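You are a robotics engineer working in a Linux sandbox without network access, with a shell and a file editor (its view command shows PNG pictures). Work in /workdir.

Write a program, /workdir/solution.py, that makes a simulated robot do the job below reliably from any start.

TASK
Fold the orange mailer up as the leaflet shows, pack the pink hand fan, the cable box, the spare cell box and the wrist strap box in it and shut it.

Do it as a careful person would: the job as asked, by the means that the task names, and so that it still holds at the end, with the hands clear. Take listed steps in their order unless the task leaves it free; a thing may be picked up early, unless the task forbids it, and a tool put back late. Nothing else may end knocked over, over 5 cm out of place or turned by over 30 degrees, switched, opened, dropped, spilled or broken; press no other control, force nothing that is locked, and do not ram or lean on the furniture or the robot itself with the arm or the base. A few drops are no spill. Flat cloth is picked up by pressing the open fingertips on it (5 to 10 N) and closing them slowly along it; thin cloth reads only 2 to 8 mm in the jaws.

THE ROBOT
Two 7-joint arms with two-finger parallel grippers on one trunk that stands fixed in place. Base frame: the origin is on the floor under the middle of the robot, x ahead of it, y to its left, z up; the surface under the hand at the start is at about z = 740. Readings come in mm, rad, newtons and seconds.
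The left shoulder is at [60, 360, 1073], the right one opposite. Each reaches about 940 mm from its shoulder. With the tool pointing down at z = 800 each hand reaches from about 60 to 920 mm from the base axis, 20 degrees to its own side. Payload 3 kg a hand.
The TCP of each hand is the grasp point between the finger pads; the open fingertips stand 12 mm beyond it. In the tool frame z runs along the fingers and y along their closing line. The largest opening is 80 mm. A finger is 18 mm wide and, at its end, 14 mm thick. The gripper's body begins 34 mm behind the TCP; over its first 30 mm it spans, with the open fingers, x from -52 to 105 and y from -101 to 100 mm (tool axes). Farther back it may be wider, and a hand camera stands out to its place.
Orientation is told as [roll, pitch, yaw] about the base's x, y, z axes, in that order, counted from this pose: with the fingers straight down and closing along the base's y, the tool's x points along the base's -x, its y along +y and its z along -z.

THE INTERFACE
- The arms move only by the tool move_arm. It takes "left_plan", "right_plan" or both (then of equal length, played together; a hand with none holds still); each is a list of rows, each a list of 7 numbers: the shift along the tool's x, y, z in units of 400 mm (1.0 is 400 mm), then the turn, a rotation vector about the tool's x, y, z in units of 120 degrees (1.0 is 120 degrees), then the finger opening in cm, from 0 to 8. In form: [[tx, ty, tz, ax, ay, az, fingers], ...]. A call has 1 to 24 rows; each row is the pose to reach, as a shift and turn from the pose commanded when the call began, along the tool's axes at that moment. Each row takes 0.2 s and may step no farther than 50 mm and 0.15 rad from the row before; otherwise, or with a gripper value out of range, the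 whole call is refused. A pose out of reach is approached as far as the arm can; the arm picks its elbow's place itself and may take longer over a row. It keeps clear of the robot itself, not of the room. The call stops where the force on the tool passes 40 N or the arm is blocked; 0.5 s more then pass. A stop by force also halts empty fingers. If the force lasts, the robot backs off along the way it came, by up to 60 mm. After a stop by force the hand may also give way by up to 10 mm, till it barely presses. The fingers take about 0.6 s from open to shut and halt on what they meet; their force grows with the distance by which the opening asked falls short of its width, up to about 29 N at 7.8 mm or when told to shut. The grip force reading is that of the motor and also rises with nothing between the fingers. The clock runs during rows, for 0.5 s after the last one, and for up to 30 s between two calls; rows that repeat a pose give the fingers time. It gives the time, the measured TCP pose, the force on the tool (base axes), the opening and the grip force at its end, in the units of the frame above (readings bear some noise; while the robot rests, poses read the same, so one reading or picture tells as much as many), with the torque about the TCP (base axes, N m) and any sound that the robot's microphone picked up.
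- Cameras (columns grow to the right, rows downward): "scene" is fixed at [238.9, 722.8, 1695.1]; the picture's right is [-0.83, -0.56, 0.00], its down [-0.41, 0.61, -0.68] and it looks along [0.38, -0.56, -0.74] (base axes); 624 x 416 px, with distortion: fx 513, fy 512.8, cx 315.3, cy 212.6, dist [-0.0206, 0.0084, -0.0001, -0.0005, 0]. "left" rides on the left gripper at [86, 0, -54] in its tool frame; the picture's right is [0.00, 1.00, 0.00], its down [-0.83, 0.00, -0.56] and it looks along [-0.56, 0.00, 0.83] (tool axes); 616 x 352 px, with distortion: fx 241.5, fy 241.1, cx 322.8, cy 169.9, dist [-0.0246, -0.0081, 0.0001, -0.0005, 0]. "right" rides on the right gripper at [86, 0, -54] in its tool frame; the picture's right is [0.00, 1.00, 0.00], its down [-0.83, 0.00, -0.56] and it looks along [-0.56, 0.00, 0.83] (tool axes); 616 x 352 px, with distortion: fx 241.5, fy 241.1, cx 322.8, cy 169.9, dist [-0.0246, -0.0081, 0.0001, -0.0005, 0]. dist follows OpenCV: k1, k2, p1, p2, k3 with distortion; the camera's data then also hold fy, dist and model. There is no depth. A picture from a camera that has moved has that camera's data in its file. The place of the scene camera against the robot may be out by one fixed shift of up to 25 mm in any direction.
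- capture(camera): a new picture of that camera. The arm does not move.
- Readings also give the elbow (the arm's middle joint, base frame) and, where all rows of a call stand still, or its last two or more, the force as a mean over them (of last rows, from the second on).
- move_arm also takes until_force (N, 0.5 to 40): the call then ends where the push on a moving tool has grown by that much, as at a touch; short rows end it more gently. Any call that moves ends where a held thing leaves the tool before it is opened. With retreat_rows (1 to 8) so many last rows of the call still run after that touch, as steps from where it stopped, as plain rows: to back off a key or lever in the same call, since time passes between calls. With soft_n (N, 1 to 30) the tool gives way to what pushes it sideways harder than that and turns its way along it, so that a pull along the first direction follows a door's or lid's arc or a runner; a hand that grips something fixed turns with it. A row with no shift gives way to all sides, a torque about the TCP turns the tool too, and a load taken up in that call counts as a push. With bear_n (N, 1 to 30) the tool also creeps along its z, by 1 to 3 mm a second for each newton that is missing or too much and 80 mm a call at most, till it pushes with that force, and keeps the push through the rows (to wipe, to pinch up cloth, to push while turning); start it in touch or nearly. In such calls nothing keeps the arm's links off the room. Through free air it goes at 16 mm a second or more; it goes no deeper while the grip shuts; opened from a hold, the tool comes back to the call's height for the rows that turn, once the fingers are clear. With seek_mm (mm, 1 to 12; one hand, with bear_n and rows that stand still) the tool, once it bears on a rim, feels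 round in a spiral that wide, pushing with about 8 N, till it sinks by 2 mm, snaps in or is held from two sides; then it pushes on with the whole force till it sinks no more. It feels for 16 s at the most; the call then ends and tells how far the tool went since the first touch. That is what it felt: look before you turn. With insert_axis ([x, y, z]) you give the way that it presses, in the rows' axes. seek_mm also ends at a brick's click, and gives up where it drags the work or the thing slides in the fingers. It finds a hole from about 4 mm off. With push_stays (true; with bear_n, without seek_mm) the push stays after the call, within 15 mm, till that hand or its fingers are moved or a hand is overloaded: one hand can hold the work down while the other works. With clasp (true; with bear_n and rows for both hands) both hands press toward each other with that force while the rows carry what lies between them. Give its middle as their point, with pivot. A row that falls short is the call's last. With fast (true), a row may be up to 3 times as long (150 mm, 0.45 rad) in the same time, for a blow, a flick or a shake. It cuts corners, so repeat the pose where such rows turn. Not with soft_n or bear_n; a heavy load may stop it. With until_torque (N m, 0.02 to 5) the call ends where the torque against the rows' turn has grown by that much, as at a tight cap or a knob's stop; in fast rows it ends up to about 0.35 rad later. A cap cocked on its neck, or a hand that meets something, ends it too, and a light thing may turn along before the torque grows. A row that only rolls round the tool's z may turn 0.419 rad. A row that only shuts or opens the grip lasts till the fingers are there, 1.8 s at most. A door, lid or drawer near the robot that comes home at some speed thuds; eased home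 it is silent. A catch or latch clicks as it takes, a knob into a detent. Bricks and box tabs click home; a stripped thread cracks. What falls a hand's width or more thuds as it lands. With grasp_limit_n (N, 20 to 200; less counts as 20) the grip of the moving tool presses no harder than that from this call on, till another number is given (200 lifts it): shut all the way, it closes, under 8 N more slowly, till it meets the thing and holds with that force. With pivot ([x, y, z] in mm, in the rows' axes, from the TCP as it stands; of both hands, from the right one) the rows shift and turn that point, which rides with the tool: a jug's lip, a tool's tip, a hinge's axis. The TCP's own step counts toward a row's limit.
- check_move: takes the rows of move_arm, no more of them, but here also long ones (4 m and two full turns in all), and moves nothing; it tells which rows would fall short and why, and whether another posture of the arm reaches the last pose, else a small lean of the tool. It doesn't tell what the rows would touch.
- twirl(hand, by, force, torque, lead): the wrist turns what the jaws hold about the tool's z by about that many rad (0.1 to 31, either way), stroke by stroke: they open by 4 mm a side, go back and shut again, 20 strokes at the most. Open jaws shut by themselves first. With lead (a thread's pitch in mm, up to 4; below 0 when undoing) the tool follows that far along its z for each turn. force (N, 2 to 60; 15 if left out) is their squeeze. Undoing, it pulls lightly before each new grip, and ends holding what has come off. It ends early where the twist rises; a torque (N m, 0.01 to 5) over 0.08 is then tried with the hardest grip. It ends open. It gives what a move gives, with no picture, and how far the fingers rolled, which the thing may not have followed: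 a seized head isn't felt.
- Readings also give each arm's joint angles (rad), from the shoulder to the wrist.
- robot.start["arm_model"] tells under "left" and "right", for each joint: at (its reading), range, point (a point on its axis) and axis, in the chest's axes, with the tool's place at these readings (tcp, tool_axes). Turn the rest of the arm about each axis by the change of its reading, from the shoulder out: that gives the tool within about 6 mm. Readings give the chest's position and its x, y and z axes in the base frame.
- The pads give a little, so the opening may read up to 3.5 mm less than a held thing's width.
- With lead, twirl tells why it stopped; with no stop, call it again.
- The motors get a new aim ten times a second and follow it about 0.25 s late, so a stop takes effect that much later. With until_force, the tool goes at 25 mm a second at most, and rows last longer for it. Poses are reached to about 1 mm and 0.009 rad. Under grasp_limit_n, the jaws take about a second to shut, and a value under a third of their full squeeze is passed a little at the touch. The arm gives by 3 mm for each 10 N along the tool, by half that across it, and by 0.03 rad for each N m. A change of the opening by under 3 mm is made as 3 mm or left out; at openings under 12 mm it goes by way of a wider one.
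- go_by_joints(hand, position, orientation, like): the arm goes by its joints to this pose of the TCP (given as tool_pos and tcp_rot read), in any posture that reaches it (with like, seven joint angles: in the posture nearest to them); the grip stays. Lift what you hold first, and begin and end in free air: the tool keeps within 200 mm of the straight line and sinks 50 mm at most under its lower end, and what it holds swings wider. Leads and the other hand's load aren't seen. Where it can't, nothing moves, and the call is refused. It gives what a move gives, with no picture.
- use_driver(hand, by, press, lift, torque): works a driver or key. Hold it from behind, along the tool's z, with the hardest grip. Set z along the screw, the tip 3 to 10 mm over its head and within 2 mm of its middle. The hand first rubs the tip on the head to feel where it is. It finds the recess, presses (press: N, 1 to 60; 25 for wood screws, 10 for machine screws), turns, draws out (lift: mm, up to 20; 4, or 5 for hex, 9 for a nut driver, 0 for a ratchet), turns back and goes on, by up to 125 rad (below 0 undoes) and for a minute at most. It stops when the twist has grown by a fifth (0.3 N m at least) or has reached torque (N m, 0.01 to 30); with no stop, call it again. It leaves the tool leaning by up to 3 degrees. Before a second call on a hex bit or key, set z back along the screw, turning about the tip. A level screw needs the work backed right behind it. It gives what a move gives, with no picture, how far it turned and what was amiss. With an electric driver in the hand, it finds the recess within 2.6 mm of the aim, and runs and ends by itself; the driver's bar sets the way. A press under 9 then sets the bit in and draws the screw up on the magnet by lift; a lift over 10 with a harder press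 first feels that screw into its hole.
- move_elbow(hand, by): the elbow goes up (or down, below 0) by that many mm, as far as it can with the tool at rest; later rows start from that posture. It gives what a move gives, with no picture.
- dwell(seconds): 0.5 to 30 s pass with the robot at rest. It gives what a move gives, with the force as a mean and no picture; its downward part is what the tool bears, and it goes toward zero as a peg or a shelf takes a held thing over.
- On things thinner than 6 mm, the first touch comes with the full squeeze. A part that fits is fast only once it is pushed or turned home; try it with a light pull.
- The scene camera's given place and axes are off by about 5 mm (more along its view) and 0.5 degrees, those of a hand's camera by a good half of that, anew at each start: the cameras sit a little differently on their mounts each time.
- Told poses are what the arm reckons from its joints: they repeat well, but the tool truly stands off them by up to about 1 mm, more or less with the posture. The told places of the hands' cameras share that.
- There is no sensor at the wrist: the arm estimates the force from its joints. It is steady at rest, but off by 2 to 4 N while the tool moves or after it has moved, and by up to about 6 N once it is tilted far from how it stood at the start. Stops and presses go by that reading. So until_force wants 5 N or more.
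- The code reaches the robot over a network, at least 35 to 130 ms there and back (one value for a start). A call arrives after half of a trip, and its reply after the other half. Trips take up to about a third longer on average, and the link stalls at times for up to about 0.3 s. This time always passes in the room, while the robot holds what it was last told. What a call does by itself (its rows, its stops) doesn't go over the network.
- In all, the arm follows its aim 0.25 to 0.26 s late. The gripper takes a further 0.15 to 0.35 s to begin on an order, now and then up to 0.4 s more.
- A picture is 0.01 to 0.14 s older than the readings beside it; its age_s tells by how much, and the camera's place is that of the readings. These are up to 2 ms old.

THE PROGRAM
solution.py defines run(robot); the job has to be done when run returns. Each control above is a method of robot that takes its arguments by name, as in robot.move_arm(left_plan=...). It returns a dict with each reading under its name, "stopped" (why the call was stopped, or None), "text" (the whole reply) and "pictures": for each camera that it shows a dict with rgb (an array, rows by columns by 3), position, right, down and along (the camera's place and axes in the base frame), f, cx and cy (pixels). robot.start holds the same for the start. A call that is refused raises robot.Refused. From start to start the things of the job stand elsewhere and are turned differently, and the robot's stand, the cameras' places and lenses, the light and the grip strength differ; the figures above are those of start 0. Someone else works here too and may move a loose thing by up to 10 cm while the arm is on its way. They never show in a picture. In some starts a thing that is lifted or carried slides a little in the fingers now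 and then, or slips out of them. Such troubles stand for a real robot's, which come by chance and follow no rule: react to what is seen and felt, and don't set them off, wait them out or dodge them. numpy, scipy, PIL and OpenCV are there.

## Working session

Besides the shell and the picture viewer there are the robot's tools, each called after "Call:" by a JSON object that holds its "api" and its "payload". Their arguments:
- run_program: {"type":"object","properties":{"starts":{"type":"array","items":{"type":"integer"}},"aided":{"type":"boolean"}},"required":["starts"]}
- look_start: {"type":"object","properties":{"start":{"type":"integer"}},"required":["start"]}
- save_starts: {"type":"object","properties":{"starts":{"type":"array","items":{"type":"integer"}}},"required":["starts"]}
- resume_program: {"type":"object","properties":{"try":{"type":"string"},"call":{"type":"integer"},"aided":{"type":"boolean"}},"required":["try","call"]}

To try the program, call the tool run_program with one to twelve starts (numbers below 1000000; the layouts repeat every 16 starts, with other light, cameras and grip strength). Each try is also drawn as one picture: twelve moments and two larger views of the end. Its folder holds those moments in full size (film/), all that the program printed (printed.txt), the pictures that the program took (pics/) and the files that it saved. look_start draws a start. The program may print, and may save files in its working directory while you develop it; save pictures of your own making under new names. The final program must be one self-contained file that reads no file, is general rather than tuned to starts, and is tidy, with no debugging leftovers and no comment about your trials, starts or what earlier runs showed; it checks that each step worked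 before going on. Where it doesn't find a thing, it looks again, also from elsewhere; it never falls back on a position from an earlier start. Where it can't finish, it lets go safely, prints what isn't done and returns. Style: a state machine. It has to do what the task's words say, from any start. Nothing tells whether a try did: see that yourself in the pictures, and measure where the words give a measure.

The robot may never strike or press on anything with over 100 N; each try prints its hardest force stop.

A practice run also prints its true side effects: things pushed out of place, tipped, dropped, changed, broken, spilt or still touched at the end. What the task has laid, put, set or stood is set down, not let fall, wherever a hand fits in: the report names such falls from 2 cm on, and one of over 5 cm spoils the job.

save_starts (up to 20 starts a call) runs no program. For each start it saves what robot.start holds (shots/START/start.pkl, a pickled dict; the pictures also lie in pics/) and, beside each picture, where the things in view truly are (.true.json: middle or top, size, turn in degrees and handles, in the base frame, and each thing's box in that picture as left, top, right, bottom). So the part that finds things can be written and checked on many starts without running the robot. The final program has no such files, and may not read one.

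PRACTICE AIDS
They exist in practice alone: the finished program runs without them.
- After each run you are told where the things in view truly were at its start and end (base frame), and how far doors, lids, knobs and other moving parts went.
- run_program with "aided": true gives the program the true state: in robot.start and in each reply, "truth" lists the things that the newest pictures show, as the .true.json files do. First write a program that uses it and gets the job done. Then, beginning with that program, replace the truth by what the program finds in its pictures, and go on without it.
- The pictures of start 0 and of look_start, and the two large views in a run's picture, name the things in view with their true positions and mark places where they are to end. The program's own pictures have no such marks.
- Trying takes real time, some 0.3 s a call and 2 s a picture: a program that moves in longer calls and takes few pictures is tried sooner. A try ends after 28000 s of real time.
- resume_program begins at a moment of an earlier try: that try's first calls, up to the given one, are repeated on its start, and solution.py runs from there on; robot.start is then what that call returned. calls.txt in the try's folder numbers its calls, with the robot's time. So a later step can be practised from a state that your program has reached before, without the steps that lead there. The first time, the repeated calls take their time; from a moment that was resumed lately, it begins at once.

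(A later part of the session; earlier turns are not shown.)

Call:
{"api": "run_program", "payload": {"starts": [324,325,326,327,328,329,330,331,332,333,334,335]}}

```text
start 324: the program ran to its end; ended at 1609 s after 914 calls; force stops 11, the hardest at 51 N; side effects: none; picture: runs/106_start324/film.png
truly, at the start (base frame, mm): orange mailer middle [568.0, -195.0, 741.0], turned 26.0 degrees; pink hand fan middle [511.0, 243.0, 765.0], turned -5.0 degrees; orange mailer inside top [566.0, -192.0, 743.0], turned 26.0 degrees; cable box middle [355.0, -462.0, 750.0], turned -136.0 degrees; spare cell box middle [483.0, -420.0, 752.0], turned 161.0 degrees; wrist strap box middle [550.0, -507.0, 749.0], turned -84.0 degrees; orange mailer lid middle [476.0, -5.0, 741.0], turned to 0.0 degrees (shut 90.0, open 0.0); orange mailer left front ear middle [486.0, -351.0, 741.0], turned to -0.0 degrees (shut 90.0, open 0.0); orange mailer back wall middle [521.0, -99.0, 741.0], turned to -0.0 degrees (shut 90.0, open 0.0); orange mailer right lid wing middle [593.0, 53.0, 741.0], turned to 0.0 degrees (shut 90.0, open 0.0); orange mailer right back ear middle [649.0, -39.0, 741.0], turned to 0.0 degrees (shut 90.0, open 0.0); orange mailer tuck flap middle [432.0, 86.0, 741.0], turned to -0.0 degrees (shut 90.0, open 0.0); orange mailer left inner wall middle [359.0, -296.0, 741.0], turned to 0.0 degrees (shut 90.0, open 0.0); orange mailer left wall top middle [395.0, -279.0, 741.0], turned to 0.0 degrees (shut 90.0, open 0.0); orange mailer left lid wing middle [358.0, -61.0, 741.0], turned to 0.0 degrees (shut 90.0, open 0.0); orange mailer left outer wall middle [432.0, -261.0, 741.0], turned to 0.0 degrees (shut 90.0, open 0.0)
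truly, at the end (base frame, mm): orange mailer left wall top middle [448.0, 30.0, 816.0], turned to 93.0 degrees (shut 90.0, open 0.0); orange mailer right wall top middle [433.0, -190.0, 816.0], turned to 93.4 degrees (shut 90.0, open 0.0); orange mailer left outer wall middle [448.0, 33.0, 779.0], turned to 89.7 degrees (shut 90.0, open 0.0); orange mailer left lid wing middle [448.0, 22.0, 786.0], turned to 89.1 degrees (shut 90.0, open 0.0); orange mailer right outer wall middle [433.0, -193.0, 779.0], turned to 89.7 degrees (shut 90.0, open 0.0); orange mailer left inner wall middle [448.0, 26.0, 779.0], turned to 86.6 degrees (shut 90.0, open 0.0); orange mailer right inner wall middle [433.0, -186.0, 779.0], turned to 86.0 degrees (shut 90.0, open 0.0); mailer leaflet middle [778.0, 336.0, 873.0], turned -100.0 degrees; orange mailer lid middle [441.0, -80.0, 814.0], turned to 91.1 degrees (shut 90.0, open 0.0); orange mailer back wall middle [509.0, -85.0, 779.0], turned to 90.9 degrees (shut 90.0, open 0.0); orange mailer front wall middle [371.0, -75.0, 779.0], turned to 89.3 degrees (shut 90.0, open 0.0); blue cell middle [563.0, 576.0, 776.0], turned -93.0 degrees
truly, parts that move: orange mailer lid turns from 90 (shut) to 0 (open) degrees: 0 at the start, -1.6 to 91.1 on the way, 91.1 at the end; orange mailer left front ear turns from 90 (shut) to 0 (open) degrees: -0 at the start, -21.6 to 145.6 on the way, 89.6 at the end; orange mailer back wall turns from 90 (shut) to 0 (open) degrees: -0 at the start, -0 to 145.7 on the way, 90.9 at the end; orange mailer right lid wing turns from 90 (shut) to 0 (open) degrees: 0 at the start, 0 to 144.2 on the way, 89.2 at the end; orange mailer right back ear turns from 90 (shut) to 0 (open) degrees: 0 at the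 start, -22.7 to 142.6 on the way, 89.6 at the end; orange mailer tuck flap turns from 90 (shut) to 0 (open) degrees: -0 at the start, -45 to 122.5 on the way, 88.6 at the end; orange mailer left inner wall turns from 90 (shut) to 0 (open) degrees: 0 at the start, 0 to 109.8 on the way, 86.6 at the end; orange mailer left wall top turns from 90 (shut) to 0 (open) degrees: 0 at the start, 0 to 105.8 on the way, 93 at the end
Backing off: stopped in row 1 (left hand): the force on the tool passed its limit at 40 N (the readings are from after the stop); the commanded pose is now the measured one
Backing off: stopped in row 3 (left hand): the force on the tool passed its limit at 40 N (the readings are from after the stop); the commanded pose is now the measured one
Backing off: stopped in row 4 (left hand): the force on the tool passed its limit at 40 N (the readings are from after the stop); the commanded pose is now the measured one
Backing off: stopped in row 7 (left hand): the force on the tool passed its limit at 40 N (the readings are from after the stop); the commanded pose is now the measured one
Backing off: stopped in row 6 (left hand): the force on the tool passed its limit at 40 N (the readings are from after the stop); the commanded pose is now the measured one
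Backing off: the edge slipped off the fingers
Backing off: stopped in row 9 (right hand): the force on the tool passed its limit at 40 N (the readings are from after the stop); the commanded pose is now the measured one
Backing off: stopped in row 6 (right hand): the force on the tool passed its limit at 50 N (the readings are from after the stop); the commanded pose is now the measured one
Backing off: stopped in row 9 (left hand): the force on the tool passed its limit at 46 N (the readings are from after the stop); the commanded pose is now the measured one
Backing off: stopped in row 6 (right hand): the force on the tool passed its limit at 51 N (the readings are from after the stop); the commanded pose is now the measured one
Backing off: stopped in row 6 (right hand): the force on the tool passed its limit at 46 N (the readings are from after the stop); the commanded pose is now the measured one
Backing off: stopped in row 6 (right hand): the force on the tool passed its limit at 46 N (the readings are from after the stop); the commanded pose is now the measured one

start 325: the program ran to its end; ended at 1083 s after 564 calls; force stops 2, the hardest at 40 N; side effects: none; picture: runs/106_start325/film.png
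truly, at the start (base frame, mm): orange mailer middle [456.0, -127.0, 741.0], turned -53.0 degrees; pink hand fan middle [479.0, 262.0, 765.0], turned -13.0 degrees; orange mailer inside top [460.0, -124.0, 743.0], turned -53.0 degrees; cable box middle [478.0, -395.0, 750.0], turned 32.0 degrees; spare cell box middle [384.0, -424.0, 752.0], turned 145.0 degrees; wrist strap box middle [610.0, -498.0, 749.0], turned -165.0 degrees; orange mailer right front ear middle [457.0, -303.0, 741.0], turned to -0.0 degrees (shut 90.0, open 0.0); orange mailer right inner wall middle [595.0, -313.0, 741.0], turned to 0.0 degrees (shut 90.0, open 0.0); orange mailer left back ear middle [456.0, 50.0, 741.0], turned to 0.0 degrees (shut 90.0, open 0.0); orange mailer right wall top middle [571.0, -280.0, 741.0], turned to 0.0 degrees (shut 90.0, open 0.0); orange mailer back wall middle [542.0, -63.0, 741.0], turned to -0.0 degrees (shut 90.0, open 0.0); orange mailer left outer wall middle [366.0, -6.0, 741.0], turned to -0.0 degrees (shut 90.0, open 0.0); orange mailer right outer wall middle [547.0, -248.0, 741.0], turned to -0.0 degrees (shut 90.0, open 0.0); orange mailer left lid wing middle [549.0, 105.0, 741.0], turned to 0.0 degrees (shut 90.0, open 0.0); orange mailer lid middle [626.0, 0.0, 741.0], turned to -0.0 degrees (shut 90.0, open 0.0); orange mailer left wall top middle [342.0, 27.0, 741.0], turned to 0.0 degrees (shut 90.0, open 0.0)
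truly, at the end (base frame, mm): orange mailer right wall top middle [503.0, -111.0, 816.0], turned to 92.9 degrees (shut 90.0, open 0.0); orange mailer left wall top middle [500.0, 110.0, 816.0], turned to 94.2 degrees (shut 90.0, open 0.0); orange mailer right outer wall middle [503.0, -114.0, 779.0], turned to 89.7 degrees (shut 90.0, open 0.0); orange mailer left outer wall middle [500.0, 113.0, 779.0], turned to 89.7 degrees (shut 90.0, open 0.0); orange mailer right inner wall middle [503.0, -107.0, 779.0], turned to 86.5 degrees (shut 90.0, open 0.0); orange mailer left inner wall middle [500.0, 106.0, 779.0], turned to 85.2 degrees (shut 90.0, open 0.0); mailer leaflet middle [809.0, 394.0, 873.0], turned -87.0 degrees; orange mailer lid middle [502.0, -1.0, 814.0], turned to 91.4 degrees (shut 90.0, open 0.0); blue cell middle [613.0, 576.0, 776.0], turned -93.0 degrees; orange mailer tuck flap middle [435.0, -1.0, 778.0], turned to 88.3 degrees (shut 90.0, open 0.0); orange mailer front wall middle [432.0, -1.0, 779.0], turned to 89.3 degrees (shut 90.0, open 0.0)
truly, parts that move: orange mailer right front ear turns from 90 (shut) to 0 (open) degrees: -0 at the start, -20.5 to 147.8 on the way, 89.6 at the end; orange mailer right inner wall turns from 90 (shut) to 0 (open) degrees: 0 at the start, 0 to 109.8 on the way, 86.5 at the end; orange mailer left back ear turns from 90 (shut) to 0 (open) degrees: 0 at the start, -22.1 to 141.1 on the way, 89.6 at the end; orange mailer right wall top turns from 90 (shut) to 0 (open) degrees: 0 at the start, 0 to 98.8 on the way, 92.9 at the end; orange mailer back wall turns from 90 (shut) to 0 (open) degrees: -0 at the start, -0 to 145.5 on the way, 90.6 at the end; orange mailer left outer wall turns from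 90 (shut) to 0 (open) degrees: -0 at the start, -0.3 to 90.3 on the way, 89.7 at the end; orange mailer right outer wall turns from 90 (shut) to 0 (open) degrees: -0 at the start, -0 to 90.3 on the way, 89.7 at the end; orange mailer left lid wing turns from 90 (shut) to 0 (open) degrees: 0 at the start, 0 to 143.8 on the way, 89.2 at the end
Backing off: stopped in row 8 (left hand): the force on the tool passed its limit at 40 N (the readings are from after the stop); the commanded pose is now the measured one
Backing off: stopped in row 1 (left hand): the force on the tool passed its limit at 40 N (the readings are from after the stop); the commanded pose is now the measured one

start 326: the program ran to its end; ended at 986 s after 520 calls; force stops 1, the hardest at 40 N; side effects: none; picture: runs/106_start326/film.png
truly, at the start (base frame, mm): orange mailer middle [535.0, -44.0, 741.0], turned -117.0 degrees; pink hand fan middle [511.0, 289.0, 765.0], turned -20.0 degrees; orange mailer inside top [539.0, -46.0, 743.0], turned -117.0 degrees; cable box middle [484.0, -512.0, 750.0], turned 135.0 degrees; spare cell box middle [584.0, -453.0, 752.0], turned 48.0 degrees; wrist strap box middle [388.0, -394.0, 749.0], turned -59.0 degrees; orange mailer right inner wall middle [430.0, -251.0, 741.0], turned to 0.0 degrees (shut 90.0, open 0.0); orange mailer left back ear middle [693.0, 34.0, 741.0], turned to 0.0 degrees (shut 90.0, open 0.0); orange mailer right wall top middle [448.0, -215.0, 741.0], turned to 0.0 degrees (shut 90.0, open 0.0); orange mailer left outer wall middle [604.0, 91.0, 741.0], turned to 0.0 degrees (shut 90.0, open 0.0); orange mailer left wall top middle [622.0, 127.0, 741.0], turned to 0.0 degrees (shut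 90.0, open 0.0); orange mailer right outer wall middle [467.0, -179.0, 741.0], turned to -0.0 degrees (shut 90.0, open 0.0); orange mailer left inner wall middle [640.0, 163.0, 741.0], turned to 0.0 degrees (shut 90.0, open 0.0); orange mailer left lid wing middle [783.0, -24.0, 741.0], turned to 0.0 degrees (shut 90.0, open 0.0); orange mailer back wall middle [630.0, -92.0, 741.0], turned to -0.0 degrees (shut 90.0, open 0.0); orange mailer right back ear middle [565.0, -218.0, 741.0], turned to 0.0 degrees (shut 90.0, open 0.0)
truly, at the end (base frame, mm): orange mailer left wall top middle [501.0, 107.0, 816.0], turned to 94.8 degrees (shut 90.0, open 0.0); orange mailer right wall top middle [502.0, -114.0, 816.0], turned to 91.1 degrees (shut 90.0, open 0.0); orange mailer left outer wall middle [501.0, 110.0, 779.0], turned to 89.7 degrees (shut 90.0, open 0.0); orange mailer left lid wing middle [501.0, 99.0, 786.0], turned to 88.8 degrees (shut 90.0, open 0.0); orange mailer right outer wall middle [502.0, -117.0, 779.0], turned to 89.6 degrees (shut 90.0, open 0.0); orange mailer left inner wall middle [501.0, 103.0, 779.0], turned to 85.1 degrees (shut 90.0, open 0.0); orange mailer right inner wall middle [502.0, -110.0, 779.0], turned to 88.4 degrees (shut 90.0, open 0.0); orange mailer lid middle [502.0, -4.0, 814.0], turned to 91.2 degrees (shut 90.0, open 0.0); orange mailer front wall middle [432.0, -4.0, 779.0], turned to 89.3 degrees (shut 90.0, open 0.0); blue cell middle [663.0, 576.0, 776.0], turned -93.0 degrees; mailer leaflet middle [880.0, 382.0, 873.0], turned -79.0 degrees; blue cell middle [663.0, 644.0, 776.0], turned -85.0 degrees
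truly, parts that move: orange mailer right inner wall turns from 90 (shut) to 0 (open) degrees: 0 at the start, -0.1 to 110.8 on the way, 88.4 at the end; orange mailer left back ear turns from 90 (shut) to 0 (open) degrees: 0 at the start, -22.9 to 141.2 on the way, 89.6 at the end; orange mailer right wall top turns from 90 (shut) to 0 (open) degrees: 0 at the start, -0.1 to 97.9 on the way, 91.1 at the end; orange mailer left outer wall turns from 90 (shut) to 0 (open) degrees: 0 at the start, -0.1 to 90.3 on the way, 89.7 at the end; orange mailer left wall top turns from 90 (shut) to 0 (open) degrees: 0 at the start, 0 to 99.6 on the way, 94.8 at the end; orange mailer right outer wall turns from 90 (shut) to 0 (open) degrees: -0 at the start, -0 to 90.2 on the way, 89.6 at the end; orange mailer left inner wall turns from 90 (shut) to 0 (open) degrees: 0 at the start, 0 to 109.1 on the way, 85.1 at the end; orange mailer left lid wing turns from 90 (shut) to 0 (open) degrees: 0 at the start, 0 to 145 on the way, 88.8 at the end

start 327: the program ran to its end; ended at 1005 s after 525 calls; force stops 1, the hardest at 40 N; side effects: none; picture: runs/106_start327/film.png
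truly, at the start (base frame, mm): orange mailer middle [437.0, -15.0, 741.0], turned -116.0 degrees; pink hand fan middle [506.0, 347.0, 765.0], turned 24.0 degrees; orange mailer inside top [440.0, -17.0, 743.0], turned -116.0 degrees; cable box middle [532.0, -436.0, 750.0], turned 131.0 degrees; spare cell box middle [432.0, -381.0, 752.0], turned -42.0 degrees; wrist strap box middle [533.0, -353.0, 749.0], turned -120.0 degrees; orange mailer left outer wall middle [504.0, 120.0, 741.0], turned to 0.0 degrees (shut 90.0, open 0.0); orange mailer left wall top middle [522.0, 157.0, 741.0], turned to 0.0 degrees (shut 90.0, open 0.0); orange mailer left inner wall middle [540.0, 193.0, 741.0], turned to 0.0 degrees (shut 90.0, open 0.0); orange mailer left back ear middle [594.0, 65.0, 741.0], turned to 0.0 degrees (shut 90.0, open 0.0); orange mailer left front ear middle [405.0, 158.0, 741.0], turned to -0.0 degrees (shut 90.0, open 0.0); orange mailer back wall middle [532.0, -62.0, 741.0], turned to -0.0 degrees (shut 90.0, open 0.0); orange mailer front wall middle [341.0, 32.0, 741.0], turned to 0.0 degrees (shut 90.0, open 0.0); orange mailer left lid wing middle [685.0, 8.0, 741.0], turned to 0.0 degrees (shut 90.0, open 0.0); orange mailer lid middle [626.0, -109.0, 741.0], turned to -0.0 degrees (shut 90.0, open 0.0); orange mailer right lid wing middle [569.0, -226.0, 741.0], turned to 0.0 degrees (shut 90.0, open 0.0)
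truly, at the end (base frame, mm): orange mailer right wall top middle [440.0, -111.0, 816.0], turned to 91.1 degrees (shut 90.0, open 0.0); orange mailer left wall top middle [444.0, 109.0, 816.0], turned to 93.7 degrees (shut 90.0, open 0.0); orange mailer left outer wall middle [444.0, 113.0, 779.0], turned to 89.7 degrees (shut 90.0, open 0.0); orange mailer right outer wall middle [440.0, -114.0, 779.0], turned to 89.6 degrees (shut 90.0, open 0.0); orange mailer left lid wing middle [445.0, 102.0, 786.0], turned to 88.4 degrees (shut 90.0, open 0.0); orange mailer left inner wall middle [444.0, 106.0, 779.0], turned to 86.5 degrees (shut 90.0, open 0.0); orange mailer right inner wall middle [440.0, -107.0, 779.0], turned to 88.4 degrees (shut 90.0, open 0.0); mailer leaflet middle [734.0, 422.0, 873.0], turned -87.0 degrees; orange mailer lid middle [443.0, -1.0, 814.0], turned to 91.2 degrees (shut 90.0, open 0.0); orange mailer front wall middle [373.0, 0.0, 779.0], turned to 89.3 degrees (shut 90.0, open 0.0); blue cell middle [563.0, 626.0, 776.0], turned -93.0 degrees; orange bush middle [420.0, 626.0, 748.0], turned -91.0 degrees; thumb nut middle [353.0, 625.0, 750.0], turned -85.0 degrees
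truly, parts that move: orange mailer left outer wall turns from 90 (shut) to 0 (open) degrees: 0 at the start, 0 to 90.3 on the way, 89.7 at the end; orange mailer left wall top turns from 90 (shut) to 0 (open) degrees: 0 at the start, 0 to 99 on the way, 93.7 at the end; orange mailer left inner wall turns from 90 (shut) to 0 (open) degrees: 0 at the start, 0 to 108.5 on the way, 86.5 at the end; orange mailer left back ear turns from 90 (shut) to 0 (open) degrees: 0 at the start, -21.4 to 140.8 on the way, 89.6 at the end; orange mailer left front ear turns from 90 (shut) to 0 (open) degrees: -0 at the start, -22.7 to 146 on the way, 89.6 at the end; orange mailer back wall turns from 90 (shut) to 0 (open) degrees: -0 at the start, -0 to 145.3 on the way, 90.8 at the end; orange mailer front wall turns from 90 (shut) to 0 (open) degrees: 0 at the start, 0 to 144.8 on the way, 89.3 at the end; orange mailer left lid wing turns from 90 (shut) to 0 (open) degrees: 0 at the start, 0 to 145.1 on the way, 88.4 at the end
Backing off: stopped in row 8 (left hand): the force on the tool passed its limit at 40 N (the readings are from after the stop); the commanded pose is now the measured one

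start 328: the program ran to its end; ended at 1107 s after 586 calls; force stops 0; side effects: none; picture: runs/106_start328/film.png
truly, at the start (base frame, mm): orange mailer middle [449.0, -10.0, 741.0], turned -107.0 degrees; pink hand fan middle [357.0, 358.0, 765.0], turned 38.0 degrees; orange mailer inside top [453.0, -12.0, 743.0], turned -107.0 degrees; cable box middle [349.0, -369.0, 750.0], turned -157.0 degrees; spare cell box middle [522.0, -360.0, 752.0], turned 44.0 degrees; wrist strap box middle [585.0, -467.0, 749.0], turned 107.0 degrees; orange mailer right inner wall middle [382.0, -233.0, 741.0], turned to 0.0 degrees (shut 90.0, open 0.0); orange mailer right wall top middle [394.0, -194.0, 741.0], turned to 0.0 degrees (shut 90.0, open 0.0); orange mailer front wall middle [347.0, 20.0, 741.0], turned to 0.0 degrees (shut 90.0, open 0.0); orange mailer left front ear middle [389.0, 155.0, 741.0], turned to -0.0 degrees (shut 90.0, open 0.0); orange mailer left outer wall middle [492.0, 134.0, 741.0], turned to 0.0 degrees (shut 90.0, open 0.0); orange mailer right back ear middle [509.0, -176.0, 741.0], turned to 0.0 degrees (shut 90.0, open 0.0); orange mailer right outer wall middle [405.0, -155.0, 741.0], turned to -0.0 degrees (shut 90.0, open 0.0); orange mailer left wall top middle [504.0, 173.0, 741.0], turned to 0.0 degrees (shut 90.0, open 0.0); orange mailer back wall middle [551.0, -41.0, 741.0], turned to -0.0 degrees (shut 90.0, open 0.0); orange mailer left back ear middle [590.0, 95.0, 741.0], turned to 0.0 degrees (shut 90.0, open 0.0)
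truly, at the end (base frame, mm): orange mailer right wall top middle [489.0, -161.0, 816.0], turned to 92.1 degrees (shut 90.0, open 0.0); orange mailer left wall top middle [490.0, 59.0, 817.0], turned to 90.1 degrees (shut 90.0, open 0.0); orange mailer right outer wall middle [489.0, -165.0, 779.0], turned to 89.7 degrees (shut 90.0, open 0.0); orange mailer left outer wall middle [490.0, 62.0, 779.0], turned to 89.6 degrees (shut 90.0, open 0.0); orange mailer right inner wall middle [489.0, -158.0, 779.0], turned to 87.3 degrees (shut 90.0, open 0.0); orange mailer left lid wing middle [490.0, 51.0, 786.0], turned to 89.2 degrees (shut 90.0, open 0.0); mailer leaflet middle [784.0, 399.0, 873.0], turned -78.0 degrees; orange mailer lid middle [490.0, -51.0, 814.0], turned to 91.2 degrees (shut 90.0, open 0.0); orange mailer front wall middle [420.0, -51.0, 779.0], turned to 89.4 degrees (shut 90.0, open 0.0); blue cell middle [563.0, 626.0, 776.0], turned -93.0 degrees
truly, parts that move: orange mailer right inner wall turns from 90 (shut) to 0 (open) degrees: 0 at the start, 0 to 93.2 on the way, 87.3 at the end; orange mailer right wall top turns from 90 (shut) to 0 (open) degrees: 0 at the start, 0 to 99.1 on the way, 92.1 at the end; orange mailer front wall turns from 90 (shut) to 0 (open) degrees: 0 at the start, 0 to 144.4 on the way, 89.4 at the end; orange mailer left front ear turns from 90 (shut) to 0 (open) degrees: -0 at the start, -21.6 to 147.1 on the way, 89.6 at the end; orange mailer left outer wall turns from 90 (shut) to 0 (open) degrees: 0 at the start, 0 to 90.3 on the way, 89.6 at the end; orange mailer right back ear turns from 90 (shut) to 0 (open) degrees: 0 at the start, -23.3 to 142.4 on the way, 89.6 at the end; orange mailer right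 outer wall turns from 90 (shut) to 0 (open) degrees: -0 at the start, -0 to 90.3 on the way, 89.7 at the end; orange mailer left wall top turns from 90 (shut) to 0 (open) degrees: 0 at the start, 0 to 99.5 on the way, 90.1 at the end

start 329: the program ran to its end; ended at 1457 s after 880 calls; force stops 2, the hardest at 40 N; side effects: none; picture: runs/106_start329/film.png
truly, at the start (base frame, mm): orange mailer middle [528.0, -112.0, 741.0], turned 47.0 degrees; pink hand fan middle [613.0, 361.0, 765.0], turned 32.0 degrees; orange mailer inside top [526.0, -110.0, 743.0], turned 47.0 degrees; cable box middle [598.0, -365.0, 750.0], turned 81.0 degrees; spare cell box middle [684.0, -410.0, 752.0], turned 109.0 degrees; wrist strap box middle [705.0, -336.0, 749.0], turned -9.0 degrees; orange mailer right inner wall middle [687.0, 58.0, 741.0], turned to 0.0 degrees (shut 90.0, open 0.0); orange mailer right wall top middle [659.0, 28.0, 741.0], turned to 0.0 degrees (shut 90.0, open 0.0); orange mailer right back ear middle [548.0, 63.0, 741.0], turned to 0.0 degrees (shut 90.0, open 0.0); orange mailer right outer wall middle [631.0, -2.0, 741.0], turned to -0.0 degrees (shut 90.0, open 0.0); orange mailer right lid wing middle [462.0, 128.0, 741.0], turned to 0.0 degrees (shut 90.0, open 0.0); orange mailer left front ear middle [509.0, -288.0, 741.0], turned to -0.0 degrees (shut 90.0, open 0.0); orange mailer right front ear middle [702.0, -80.0, 741.0], turned to -0.0 degrees (shut 90.0, open 0.0); orange mailer left wall top middle [398.0, -253.0, 741.0], turned to 0.0 degrees (shut 90.0, open 0.0); orange mailer left inner wall middle [370.0, -282.0, 741.0], turned to 0.0 degrees (shut 90.0, open 0.0); orange mailer left outer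 wall middle [426.0, -223.0, 741.0], turned to 0.0 degrees (shut 90.0, open 0.0)
truly, at the end (base frame, mm): orange mailer right wall top middle [478.0, -163.0, 817.0], turned to 90.2 degrees (shut 90.0, open 0.0); orange mailer left wall top middle [475.0, 57.0, 816.0], turned to 94.0 degrees (shut 90.0, open 0.0); orange mailer right outer wall middle [478.0, -167.0, 779.0], turned to 89.6 degrees (shut 90.0, open 0.0); orange mailer left outer wall middle [475.0, 60.0, 779.0], turned to 89.7 degrees (shut 90.0, open 0.0); orange mailer left lid wing middle [476.0, 50.0, 786.0], turned to 88.5 degrees (shut 90.0, open 0.0); orange mailer right inner wall middle [478.0, -160.0, 779.0], turned to 89.3 degrees (shut 90.0, open 0.0); orange mailer left inner wall middle [475.0, 54.0, 779.0], turned to 86.2 degrees (shut 90.0, open 0.0); orange mailer lid middle [477.0, -53.0, 814.0], turned to 91.3 degrees (shut 90.0, open 0.0); orange mailer front wall middle [407.0, -54.0, 779.0], turned to 89.3 degrees (shut 90.0, open 0.0); mailer leaflet middle [881.0, 347.0, 873.0], turned -99.0 degrees
truly, parts that move: orange mailer right inner wall turns from 90 (shut) to 0 (open) degrees: 0 at the start, -0.1 to 110 on the way, 89.3 at the end; orange mailer right wall top turns from 90 (shut) to 0 (open) degrees: 0 at the start, -0.1 to 99 on the way, 90.2 at the end; orange mailer right back ear turns from 90 (shut) to 0 (open) degrees: 0 at the start, -24.8 to 142.6 on the way, 89.6 at the end; orange mailer right outer wall turns from 90 (shut) to 0 (open) degrees: -0 at the start, -0 to 90.3 on the way, 89.6 at the end; orange mailer right lid wing turns from 90 (shut) to 0 (open) degrees: 0 at the start, 0 to 144.6 on the way, 89.2 at the end; orange mailer left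 front ear turns from 90 (shut) to 0 (open) degrees: -0 at the start, -19.6 to 146.5 on the way, 89.6 at the end; orange mailer right front ear turns from 90 (shut) to 0 (open) degrees: -0 at the start, -19.6 to 147.2 on the way, 89.6 at the end; orange mailer left wall top turns from 90 (shut) to 0 (open) degrees: 0 at the start, 0 to 98.8 on the way, 94 at the end
Backing off: stopped in row 2 (left hand): the force on the tool passed its limit at 40 N (the readings are from after the stop); the commanded pose is now the measured one
Backing off: stopped in row 6 (right hand): the held thing left the tool; the commanded pose is now the measured one
Backing off: stopped in row 6 (right hand): the held thing left the tool; the commanded pose is now the measured one
Backing off: the hand can't get at the spare cell box
Backing off: stopped in row 5 (right hand): the held thing left the tool; the commanded pose is now the measured one
Backing off: stopped in row 6 (right hand): the held thing left the tool; the commanded pose is now the measured one
Backing off: stopped in row 13 (right hand): the held thing left the tool; the commanded pose is now the measured one
Backing off: stopped in row 9 (left hand): the force on the tool passed its limit at 40 N (the readings are from after the stop); the commanded pose is now the measured one

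start 330: the program ran to its end; ended at 1004 s after 544 calls; force stops 0; side effects: none; picture: runs/106_start330/film.png
truly, at the start (base frame, mm): orange mailer middle [533.0, 34.0, 741.0], turned -73.0 degrees; pink hand fan middle [520.0, 448.0, 765.0], turned -6.0 degrees; orange mailer inside top [537.0, 35.0, 743.0], turned -73.0 degrees; cable box middle [483.0, -345.0, 750.0], turned -144.0 degrees; spare cell box middle [638.0, -340.0, 752.0], turned -91.0 degrees; wrist strap box middle [761.0, -208.0, 749.0], turned 129.0 degrees; orange mailer right inner wall middle [601.0, -188.0, 741.0], turned to 0.0 degrees (shut 90.0, open 0.0); orange mailer left back ear middle [592.0, 200.0, 741.0], turned to 0.0 degrees (shut 90.0, open 0.0); orange mailer right wall top middle [589.0, -150.0, 741.0], turned to 0.0 degrees (shut 90.0, open 0.0); orange mailer left lid wing middle [697.0, 221.0, 741.0], turned to 0.0 degrees (shut 90.0, open 0.0); orange mailer right outer wall middle [577.0, -110.0, 741.0], turned to -0.0 degrees (shut 90.0, open 0.0); orange mailer left wall top middle [476.0, 217.0, 741.0], turned to 0.0 degrees (shut 90.0, open 0.0); orange mailer left outer wall middle [488.0, 178.0, 741.0], turned to 0.0 degrees (shut 90.0, open 0.0); orange mailer left inner wall middle [464.0, 256.0, 741.0], turned to 0.0 degrees (shut 90.0, open 0.0); orange mailer right front ear middle [474.0, -132.0, 741.0], turned to -0.0 degrees (shut 90.0, open 0.0); orange mailer right back ear middle [675.0, -70.0, 741.0], turned to 0.0 degrees (shut 90.0, open 0.0)
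truly, at the end (base frame, mm): orange mailer right wall top middle [494.0, -91.0, 816.0], turned to 94.8 degrees (shut 90.0, open 0.0); orange mailer left wall top middle [489.0, 129.0, 817.0], turned to 90.1 degrees (shut 90.0, open 0.0); orange mailer right outer wall middle [494.0, -94.0, 779.0], turned to 89.7 degrees (shut 90.0, open 0.0); orange mailer right inner wall middle [494.0, -88.0, 779.0], turned to 85.4 degrees (shut 90.0, open 0.0); orange mailer left outer wall middle [489.0, 133.0, 779.0], turned to 89.6 degrees (shut 90.0, open 0.0); orange mailer left lid wing middle [490.0, 121.0, 786.0], turned to 89.2 degrees (shut 90.0, open 0.0); orange mailer left inner wall middle [489.0, 125.0, 779.0], turned to 89.3 degrees (shut 90.0, open 0.0); orange mailer lid middle [492.0, 19.0, 814.0], turned to 91.0 degrees (shut 90.0, open 0.0); orange mailer front wall middle [422.0, 18.0, 779.0], turned to 89.3 degrees (shut 90.0, open 0.0)
truly, parts that move: orange mailer right inner wall turns from 90 (shut) to 0 (open) degrees: 0 at the start, 0 to 109.7 on the way, 85.4 at the end; orange mailer left back ear turns from 90 (shut) to 0 (open) degrees: 0 at the start, -20.3 to 141.6 on the way, 89.6 at the end; orange mailer right wall top turns from 90 (shut) to 0 (open) degrees: 0 at the start, 0 to 95.3 on the way, 94.8 at the end; orange mailer left lid wing turns from 90 (shut) to 0 (open) degrees: 0 at the start, 0 to 142.5 on the way, 89.2 at the end; orange mailer right outer wall turns from 90 (shut) to 0 (open) degrees: -0 at the start, -0 to 90.3 on the way, 89.7 at the end; orange mailer left wall top turns from 90 (shut) to 0 (open) degrees: 0 at the start, -0.1 to 99.3 on the way, 90.1 at the end; orange mailer left outer wall turns from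 90 (shut) to 0 (open) degrees: 0 at the start, -0.1 to 90.3 on the way, 89.6 at the end; orange mailer left inner wall turns from 90 (shut) to 0 (open) degrees: 0 at the start, -0.1 to 108.5 on the way, 89.3 at the end
Backing off: the fingers found no edge to push on
Backing off: the edge slipped off the fingers

start 331: the program ran to its end; ended at 1058 s after 542 calls; force stops 0; side effects: none; picture: runs/106_start331/film.png
truly, at the start (base frame, mm): orange mailer middle [523.0, -93.0, 741.0], turned -105.0 degrees; pink hand fan middle [519.0, 312.0, 765.0], turned 13.0 degrees; orange mailer inside top [527.0, -94.0, 743.0], turned -105.0 degrees; cable box middle [595.0, -372.0, 750.0], turned -109.0 degrees; spare cell box middle [446.0, -511.0, 752.0], turned -49.0 degrees; wrist strap box middle [572.0, -454.0, 749.0], turned 133.0 degrees; orange mailer left outer wall middle [564.0, 52.0, 741.0], turned to 0.0 degrees (shut 90.0, open 0.0); orange mailer left back ear middle [662.0, 15.0, 741.0], turned to 0.0 degrees (shut 90.0, open 0.0); orange mailer left wall top middle [574.0, 92.0, 741.0], turned to 0.0 degrees (shut 90.0, open 0.0); orange mailer left inner wall middle [585.0, 131.0, 741.0], turned to 0.0 degrees (shut 90.0, open 0.0); orange mailer right inner wall middle [461.0, -317.0, 741.0], turned to 0.0 degrees (shut 90.0, open 0.0); orange mailer left front ear middle [460.0, 71.0, 741.0], turned to -0.0 degrees (shut 90.0, open 0.0); orange mailer back wall middle [626.0, -121.0, 741.0], turned to -0.0 degrees (shut 90.0, open 0.0); orange mailer right wall top middle [472.0, -278.0, 741.0], turned to 0.0 degrees (shut 90.0, open 0.0); orange mailer left lid wing middle [763.0, -24.0, 741.0], turned to 0.0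 degrees (shut 90.0, open 0.0); orange mailer right outer wall middle [483.0, -239.0, 741.0], turned to 0.0 degrees (shut 90.0, open 0.0)
truly, at the end (base frame, mm): orange mailer left wall top middle [502.0, 109.0, 816.0], turned to 91.5 degrees (shut 90.0, open 0.0); orange mailer right wall top middle [502.0, -111.0, 816.0], turned to 90.4 degrees (shut 90.0, open 0.0); orange mailer left outer wall middle [502.0, 112.0, 779.0], turned to 89.6 degrees (shut 90.0, open 0.0); orange mailer right outer wall middle [502.0, -115.0, 779.0], turned to 89.6 degrees (shut 90.0, open 0.0); orange mailer left lid wing middle [503.0, 101.0, 786.0], turned to 89.2 degrees (shut 90.0, open 0.0); orange mailer right inner wall middle [502.0, -108.0, 779.0], turned to 89.1 degrees (shut 90.0, open 0.0); orange mailer lid middle [503.0, -1.0, 814.0], turned to 91.3 degrees (shut 90.0, open 0.0); orange bush middle [520.0, 576.0, 748.0], turned -91.0 degrees; blue cell middle [663.0, 576.0, 776.0], turned -93.0 degrees; orange mailer tuck flap middle [436.0, -1.0, 778.0], turned to 88.3 degrees (shut 90.0, open 0.0); orange mailer front wall middle [433.0, -1.0, 779.0], turned to 89.4 degrees (shut 90.0, open 0.0); mailer leaflet middle [882.0, 356.0, 873.0], turned -87.0 degrees; speed knob middle [592.0, 646.0, 751.0], turned -96.0 degrees; blue cell middle [663.0, 644.0, 776.0], turned -85.0 degrees
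truly, parts that move: orange mailer left outer wall turns from 90 (shut) to 0 (open) degrees: 0 at the start, 0 to 90.3 on the way, 89.6 at the end; orange mailer left back ear turns from 90 (shut) to 0 (open) degrees: 0 at the start, -22.4 to 142.6 on the way, 89.6 at the end; orange mailer left wall top turns from 90 (shut) to 0 (open) degrees: 0 at the start, 0 to 99.4 on the way, 91.5 at the end; orange mailer left inner wall turns from 90 (shut) to 0 (open) degrees: 0 at the start, 0 to 108 on the way, 87.9 at the end; orange mailer right inner wall turns from 90 (shut) to 0 (open) degrees: 0 at the start, -0.1 to 109.6 on the way, 89.1 at the end; orange mailer left front ear turns from 90 (shut) to 0 (open) degrees: -0 at the start, -22.1 to 146.4 on the way, 89.6 at the end; orange mailer back wall turns from 90 (shut) to 0 (open) degrees: -0 at the start, -0 to 145.7 on the way, 90.6 at the end; orange mailer right wall top turns from 90 (shut) to 0 (open) degrees: 0 at the start, -0.1 to 99.2 on the way, 90.4 at the end
Backing off: the edge slipped off the fingers

start 332: the program ran to its end; ended at 1077 s after 575 calls; force stops 0; side effects: none; picture: runs/106_start332/film.png
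truly, at the start (base frame, mm): orange mailer middle [598.0, 13.0, 741.0], turned -32.0 degrees; pink hand fan middle [634.0, 423.0, 765.0], turned 5.0 degrees; orange mailer inside top [600.0, 17.0, 743.0], turned -32.0 degrees; cable box middle [476.0, -212.0, 750.0], turned 137.0 degrees; spare cell box middle [567.0, -236.0, 752.0], turned 168.0 degrees; wrist strap box middle [692.0, -299.0, 749.0], turned -134.0 degrees; orange mailer back wall middle [654.0, 104.0, 741.0], turned to -0.0 degrees (shut 90.0, open 0.0); orange mailer lid middle [709.0, 193.0, 741.0], turned to 0.0 degrees (shut 90.0, open 0.0); orange mailer right front ear middle [663.0, -151.0, 741.0], turned to -0.0 degrees (shut 90.0, open 0.0); orange mailer front wall middle [542.0, -77.0, 741.0], turned to 0.0 degrees (shut 90.0, open 0.0); orange mailer left back ear middle [533.0, 177.0, 741.0], turned to 0.0 degrees (shut 90.0, open 0.0); orange mailer left lid wing middle [598.0, 262.0, 741.0], turned to 0.0 degrees (shut 90.0, open 0.0); orange mailer tuck flap middle [762.0, 279.0, 741.0], turned to -0.0 degrees (shut 90.0, open 0.0); orange mailer right lid wing middle [820.0, 125.0, 741.0], turned to 0.0 degrees (shut 90.0, open 0.0); orange mailer right back ear middle [773.0, 28.0, 741.0], turned to 0.0 degrees (shut 90.0, open 0.0); orange mailer left outer wall middle [469.0, 93.0, 741.0], turned to -0.0 degrees (shut 90.0, open 0.0)
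truly, at the end (base frame, mm): orange mailer right wall top middle [497.0, -111.0, 817.0], turned to 90.0 degrees (shut 90.0, open 0.0); orange mailer left wall top middle [501.0, 109.0, 817.0], turned to 89.3 degrees (shut 90.0, open 0.0); orange mailer right outer wall middle [497.0, -115.0, 779.0], turned to 89.6 degrees (shut 90.0, open 0.0); orange mailer left outer wall middle [501.0, 112.0, 779.0], turned to 89.6 degrees (shut 90.0, open 0.0); orange mailer right inner wall middle [498.0, -107.0, 780.0], turned to 89.5 degrees (shut 90.0, open 0.0); orange mailer left inner wall middle [501.0, 105.0, 780.0], turned to 90.1 degrees (shut 90.0, open 0.0); orange mailer lid middle [499.0, -1.0, 814.0], turned to 91.1 degrees (shut 90.0, open 0.0); orange mailer front wall middle [430.0, 0.0, 779.0], turned to 89.3 degrees (shut 90.0, open 0.0)
truly, parts that move: orange mailer back wall turns from 90 (shut) to 0 (open) degrees: -0 at the start, -0 to 145.9 on the way, 90.8 at the end; orange mailer lid turns from 90 (shut) to 0 (open) degrees: 0 at the start, -1.2 to 91.1 on the way, 91.1 at the end; orange mailer right front ear turns from 90 (shut) to 0 (open) degrees: -0 at the start, -20.9 to 146.8 on the way, 89.6 at the end; orange mailer front wall turns from 90 (shut) to 0 (open) degrees: 0 at the start, 0 to 144.1 on the way, 89.3 at the end; orange mailer left back ear turns from 90 (shut) to 0 (open) degrees: 0 at the start, -23 to 140.6 on the way, 89.6 at the end; orange mailer left lid wing turns from 90 (shut) to 0 (open) degrees: 0 at the start, 0 to 143.7 on the way, 89.2 at the end; orange mailer tuck flap turns from 90 (shut) to 0 (open) degrees: -0 at the start, -44.4 to 121.7 on the way, 88.5 at the end; orange mailer right lid wing turns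 from 90 (shut) to 0 (open) degrees: 0 at the start, 0 to 145.5 on the way, 89.2 at the end
Backing off: stopped in row 15 (right hand): the held thing left the tool; the commanded pose is now the measured one

start 333: the program ran to its end; ended at 1068 s after 552 calls; force stops 1, the hardest at 40 N; side effects: none; picture: runs/106_start333/film.png
truly, at the start (base frame, mm): orange mailer middle [695.0, -172.0, 741.0], turned 66.0 degrees; pink hand fan middle [522.0, 263.0, 765.0], turned -37.0 degrees; orange mailer inside top [692.0, -170.0, 743.0], turned 66.0 degrees; cable box middle [438.0, -464.0, 750.0], turned -165.0 degrees; spare cell box middle [740.0, -499.0, 752.0], turned -100.0 degrees; wrist strap box middle [646.0, -516.0, 749.0], turned 93.0 degrees; orange mailer right back ear middle [656.0, 0.0, 741.0], turned to 0.0 degrees (shut 90.0, open 0.0); orange mailer right lid wing middle [553.0, 33.0, 741.0], turned to 0.0 degrees (shut 90.0, open 0.0); orange mailer right outer wall middle [756.0, -34.0, 741.0], turned to 0.0 degrees (shut 90.0, open 0.0); orange mailer right wall top middle [772.0, 4.0, 741.0], turned to 0.0 degrees (shut 90.0, open 0.0); orange mailer back wall middle [598.0, -129.0, 741.0], turned to -0.0 degrees (shut 90.0, open 0.0); orange mailer right inner wall middle [788.0, 41.0, 741.0], turned to 0.0 degrees (shut 90.0, open 0.0); orange mailer lid middle [502.0, -87.0, 741.0], turned to 0.0 degrees (shut 90.0, open 0.0); orange mailer left inner wall middle [602.0, -385.0, 741.0], turned to 0.0 degrees (shut 90.0, open 0.0); orange mailer left wall top middle [618.0, -348.0, 741.0], turned to 0.0 degrees (shut 90.0, open 0.0); orange mailer tuck flap middle [409.0, -46.0, 741.0], turned to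 -0.0 degrees (shut 90.0, open 0.0)
truly, at the end (base frame, mm): orange mailer right wall top middle [497.0, -130.0, 817.0], turned to 89.8 degrees (shut 90.0, open 0.0); orange mailer left wall top middle [496.0, 91.0, 817.0], turned to 89.4 degrees (shut 90.0, open 0.0); orange mailer right outer wall middle [497.0, -133.0, 779.0], turned to 89.6 degrees (shut 90.0, open 0.0); orange mailer right lid wing middle [497.0, -122.0, 786.0], turned to 89.2 degrees (shut 90.0, open 0.0); orange mailer left outer wall middle [496.0, 94.0, 779.0], turned to 89.6 degrees (shut 90.0, open 0.0); orange mailer right inner wall middle [497.0, -126.0, 780.0], turned to 89.6 degrees (shut 90.0, open 0.0); orange mailer left inner wall middle [496.0, 87.0, 780.0], turned to 90.0 degrees (shut 90.0, open 0.0); orange mailer lid middle [497.0, -19.0, 814.0], turned to 91.1 degrees (shut 90.0, open 0.0); orange mailer front wall middle [427.0, -20.0, 779.0], turned to 89.3 degrees (shut 90.0, open 0.0); orange bush middle [520.0, 576.0, 748.0], turned -91.0 degrees; thumb nut middle [453.0, 575.0, 750.0], turned -85.0 degrees; blue cell middle [663.0, 576.0, 776.0], turned -93.0 degrees; mailer leaflet middle [917.0, 332.0, 873.0], turned -88.0 degrees; orange bush middle [523.0, 647.0, 748.0], turned -91.0 degrees; thumb nut middle [455.0, 647.0, 750.0], turned -92.0 degrees
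truly, parts that move: orange mailer right back ear turns from 90 (shut) to 0 (open) degrees: 0 at the start, -22.8 to 145.7 on the way, 89.6 at the end; orange mailer right lid wing turns from 90 (shut) to 0 (open) degrees: 0 at the start, 0 to 145.8 on the way, 89.2 at the end; orange mailer right outer wall turns from 90 (shut) to 0 (open) degrees: 0 at the start, 0 to 90.3 on the way, 89.6 at the end; orange mailer right wall top turns from 90 (shut) to 0 (open) degrees: 0 at the start, 0 to 99.3 on the way, 89.8 at the end; orange mailer back wall turns from 90 (shut) to 0 (open) degrees: -0 at the start, -0 to 145.8 on the way, 90.8 at the end; orange mailer right inner wall turns from 90 (shut) to 0 (open) degrees: 0 at the start, 0 to 108.4 on the way, 89.6 at the end; orange mailer lid turns from 90 (shut) to 0 (open) degrees: 0 at the start, -1.8 to 91.1 on the way, 91.1 at the end; orange mailer left inner wall turns from 90 (shut) to 0 (open) degrees: 0 at the start, 0 to 109.4 on the way, 90 at the end
Backing off: stopped in row 3 (left hand): the force on the tool passed its limit at 40 N (the readings are from after the stop); the commanded pose is now the measured one

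start 334: the program ran to its end; ended at 1036 s after 531 calls; force stops 0; side effects: none; picture: runs/106_start334/film.png
truly, at the start (base frame, mm): orange mailer middle [415.0, -29.0, 741.0], turned -78.0 degrees; pink hand fan middle [422.0, 288.0, 765.0], turned -11.0 degrees; orange mailer inside top [418.0, -28.0, 743.0], turned -78.0 degrees; cable box middle [707.0, -285.0, 750.0], turned -163.0 degrees; spare cell box middle [678.0, -427.0, 752.0], turned -146.0 degrees; wrist strap box middle [438.0, -384.0, 749.0], turned 53.0 degrees; orange mailer right inner wall middle [464.0, -256.0, 741.0], turned to 0.0 degrees (shut 90.0, open 0.0); orange mailer right wall top middle [456.0, -216.0, 741.0], turned to 0.0 degrees (shut 90.0, open 0.0); orange mailer right outer wall middle [447.0, -176.0, 741.0], turned to -0.0 degrees (shut 90.0, open 0.0); orange mailer left back ear middle [487.0, 132.0, 741.0], turned to 0.0 degrees (shut 90.0, open 0.0); orange mailer right back ear middle [548.0, -144.0, 741.0], turned to 0.0 degrees (shut 90.0, open 0.0); orange mailer back wall middle [519.0, -6.0, 741.0], turned to -0.0 degrees (shut 90.0, open 0.0); orange mailer left outer wall middle [382.0, 119.0, 741.0], turned to 0.0 degrees (shut 90.0, open 0.0); orange mailer right front ear middle [342.0, -189.0, 741.0], turned to -0.0 degrees (shut 90.0, open 0.0); orange mailer left wall top middle [374.0, 159.0, 741.0], turned to 0.0 degrees (shut 90.0, open 0.0); orange mailer left lid wing middle [594.0, 144.0, 741.0], turned to 0.0 degrees (shut 90.0, open 0.0)
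truly, at the end (base frame, mm): orange mailer left wall top middle [449.0, 75.0, 816.0], turned to 92.7 degrees (shut 90.0, open 0.0); orange mailer right wall top middle [442.0, -145.0, 817.0], turned to 89.7 degrees (shut 90.0, open 0.0); orange mailer left outer wall middle [449.0, 79.0, 779.0], turned to 89.7 degrees (shut 90.0, open 0.0); orange mailer left lid wing middle [449.0, 68.0, 786.0], turned to 89.2 degrees (shut 90.0, open 0.0); orange mailer right outer wall middle [442.0, -148.0, 779.0], turned to 89.6 degrees (shut 90.0, open 0.0); orange mailer left inner wall middle [449.0, 72.0, 779.0], turned to 86.8 degrees (shut 90.0, open 0.0); orange mailer right inner wall middle [442.0, -141.0, 780.0], turned to 89.8 degrees (shut 90.0, open 0.0); orange mailer lid middle [446.0, -35.0, 814.0], turned to 91.1 degrees (shut 90.0, open 0.0); mailer leaflet middle [814.0, 376.0, 873.0], turned -92.0 degrees; orange mailer front wall middle [376.0, -33.0, 779.0], turned to 89.3 degrees (shut 90.0, open 0.0); blue cell middle [613.0, 626.0, 776.0], turned -93.0 degrees
truly, parts that move: orange mailer right inner wall turns from 90 (shut) to 0 (open) degrees: 0 at the start, 0 to 111.2 on the way, 89.8 at the end; orange mailer right wall top turns from 90 (shut) to 0 (open) degrees: 0 at the start, 0 to 98.8 on the way, 89.7 at the end; orange mailer right outer wall turns from 90 (shut) to 0 (open) degrees: -0 at the start, -0 to 90.2 on the way, 89.6 at the end; orange mailer left back ear turns from 90 (shut) to 0 (open) degrees: 0 at the start, -23.1 to 142.2 on the way, 89.6 at the end; orange mailer right back ear turns from 90 (shut) to 0 (open) degrees: 0 at the start, -23.1 to 142.4 on the way, 89.6 at the end; orange mailer back wall turns from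 90 (shut) to 0 (open) degrees: -0 at the start, -0 to 145.9 on the way, 90.9 at the end; orange mailer left outer wall turns from 90 (shut) to 0 (open) degrees: 0 at the start, 0 to 90.2 on the way, 89.7 at the end; orange mailer right front ear turns from 90 (shut) to 0 (open) degrees: -0 at the start, -22.4 to 146.9 on the way, 89.6 at the end

start 335: the program ran to its end; ended at 1083 s after 546 calls; force stops 0; side effects: none; picture: runs/106_start335/film.png
truly, at the start (base frame, mm): orange mailer middle [503.0, -149.0, 741.0], turned -69.0 degrees; pink hand fan middle [370.0, 307.0, 765.0], turned 25.0 degrees; orange mailer inside top [507.0, -148.0, 743.0], turned -69.0 degrees; cable box middle [518.0, -533.0, 750.0], turned 19.0 degrees; spare cell box middle [410.0, -436.0, 752.0], turned -143.0 degrees; wrist strap box middle [590.0, -476.0, 749.0], turned -78.0 degrees; orange mailer right front ear middle [454.0, -318.0, 741.0], turned to -0.0 degrees (shut 90.0, open 0.0); orange mailer right inner wall middle [585.0, -367.0, 741.0], turned to 0.0 degrees (shut 90.0, open 0.0); orange mailer back wall middle [603.0, -112.0, 741.0], turned to -0.0 degrees (shut 90.0, open 0.0); orange mailer right wall top middle [571.0, -329.0, 741.0], turned to 0.0 degrees (shut 90.0, open 0.0); orange mailer left back ear middle [553.0, 20.0, 741.0], turned to 0.0 degrees (shut 90.0, open 0.0); orange mailer left lid wing middle [657.0, 47.0, 741.0], turned to 0.0 degrees (shut 90.0, open 0.0); orange mailer lid middle [702.0, -75.0, 741.0], turned to 0.0 degrees (shut 90.0, open 0.0); orange mailer right outer wall middle [556.0, -291.0, 741.0], turned to 0.0 degrees (shut 90.0, open 0.0); orange mailer left outer wall middle [451.0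, -8.0, 741.0], turned to 0.0 degrees (shut 90.0, open 0.0); orange mailer tuck flap middle [796.0, -40.0, 741.0], turned to -0.0 degrees (shut 90.0, open 0.0)
truly, at the end (base frame, mm): orange mailer left wall top middle [452.0, 65.0, 816.0], turned to 92.6 degrees (shut 90.0, open 0.0); orange mailer right wall top middle [449.0, -155.0, 817.0], turned to 90.3 degrees (shut 90.0, open 0.0); orange mailer left outer wall middle [452.0, 68.0, 779.0], turned to 89.7 degrees (shut 90.0, open 0.0); orange mailer right outer wall middle [449.0, -159.0, 779.0], turned to 89.6 degrees (shut 90.0, open 0.0); orange mailer left lid wing middle [452.0, 57.0, 786.0], turned to 89.2 degrees (shut 90.0, open 0.0); orange mailer right lid wing middle [450.0, -148.0, 786.0], turned to 89.2 degrees (shut 90.0, open 0.0); orange mailer left inner wall middle [452.0, 61.0, 779.0], turned to 86.8 degrees (shut 90.0, open 0.0); orange mailer right inner wall middle [449.0, -152.0, 779.0], turned to 89.1 degrees (shut 90.0, open 0.0); mailer leaflet middle [754.0, 359.0, 873.0], turned -89.0 degrees; orange mailer lid middle [451.0, -45.0, 814.0], turned to 91.1 degrees (shut 90.0, open 0.0); orange mailer front wall middle [381.0, -44.0, 779.0], turned to 89.3 degrees (shut 90.0, open 0.0); blue cell middle [563.0, 576.0, 776.0], turned -93.0 degrees; orange bush middle [420.0, 576.0, 748.0], turned -91.0 degrees
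truly, parts that move: orange mailer right front ear turns from 90 (shut) to 0 (open) degrees: -0 at the start, -14 to 146.7 on the way, 89.6 at the end; orange mailer right inner wall turns from 90 (shut) to 0 (open) degrees: 0 at the start, 0 to 110.3 on the way, 89.1 at the end; orange mailer back wall turns from 90 (shut) to 0 (open) degrees: -0 at the start, -0 to 146.1 on the way, 90.9 at the end; orange mailer right wall top turns from 90 (shut) to 0 (open) degrees: 0 at the start, 0 to 99.1 on the way, 90.3 at the end; orange mailer left back ear turns from 90 (shut) to 0 (open) degrees: 0 at the start, -23.6 to 143.3 on the way, 89.6 at the end; orange mailer left lid wing turns from 90 (shut) to 0 (open) degrees: 0 at the start, 0 to 144.9 on the way, 89.2 at the end; orange mailer lid turns from 90 (shut) to 0 (open) degrees: 0 at the start, -1.4 to 91.1 on the way, 91.1 at the end; orange mailer right outer wall turns from 90 (shut) to 0 (open) degrees: 0 at the start, 0 to 90.2 on the way, 89.6 at the end
```

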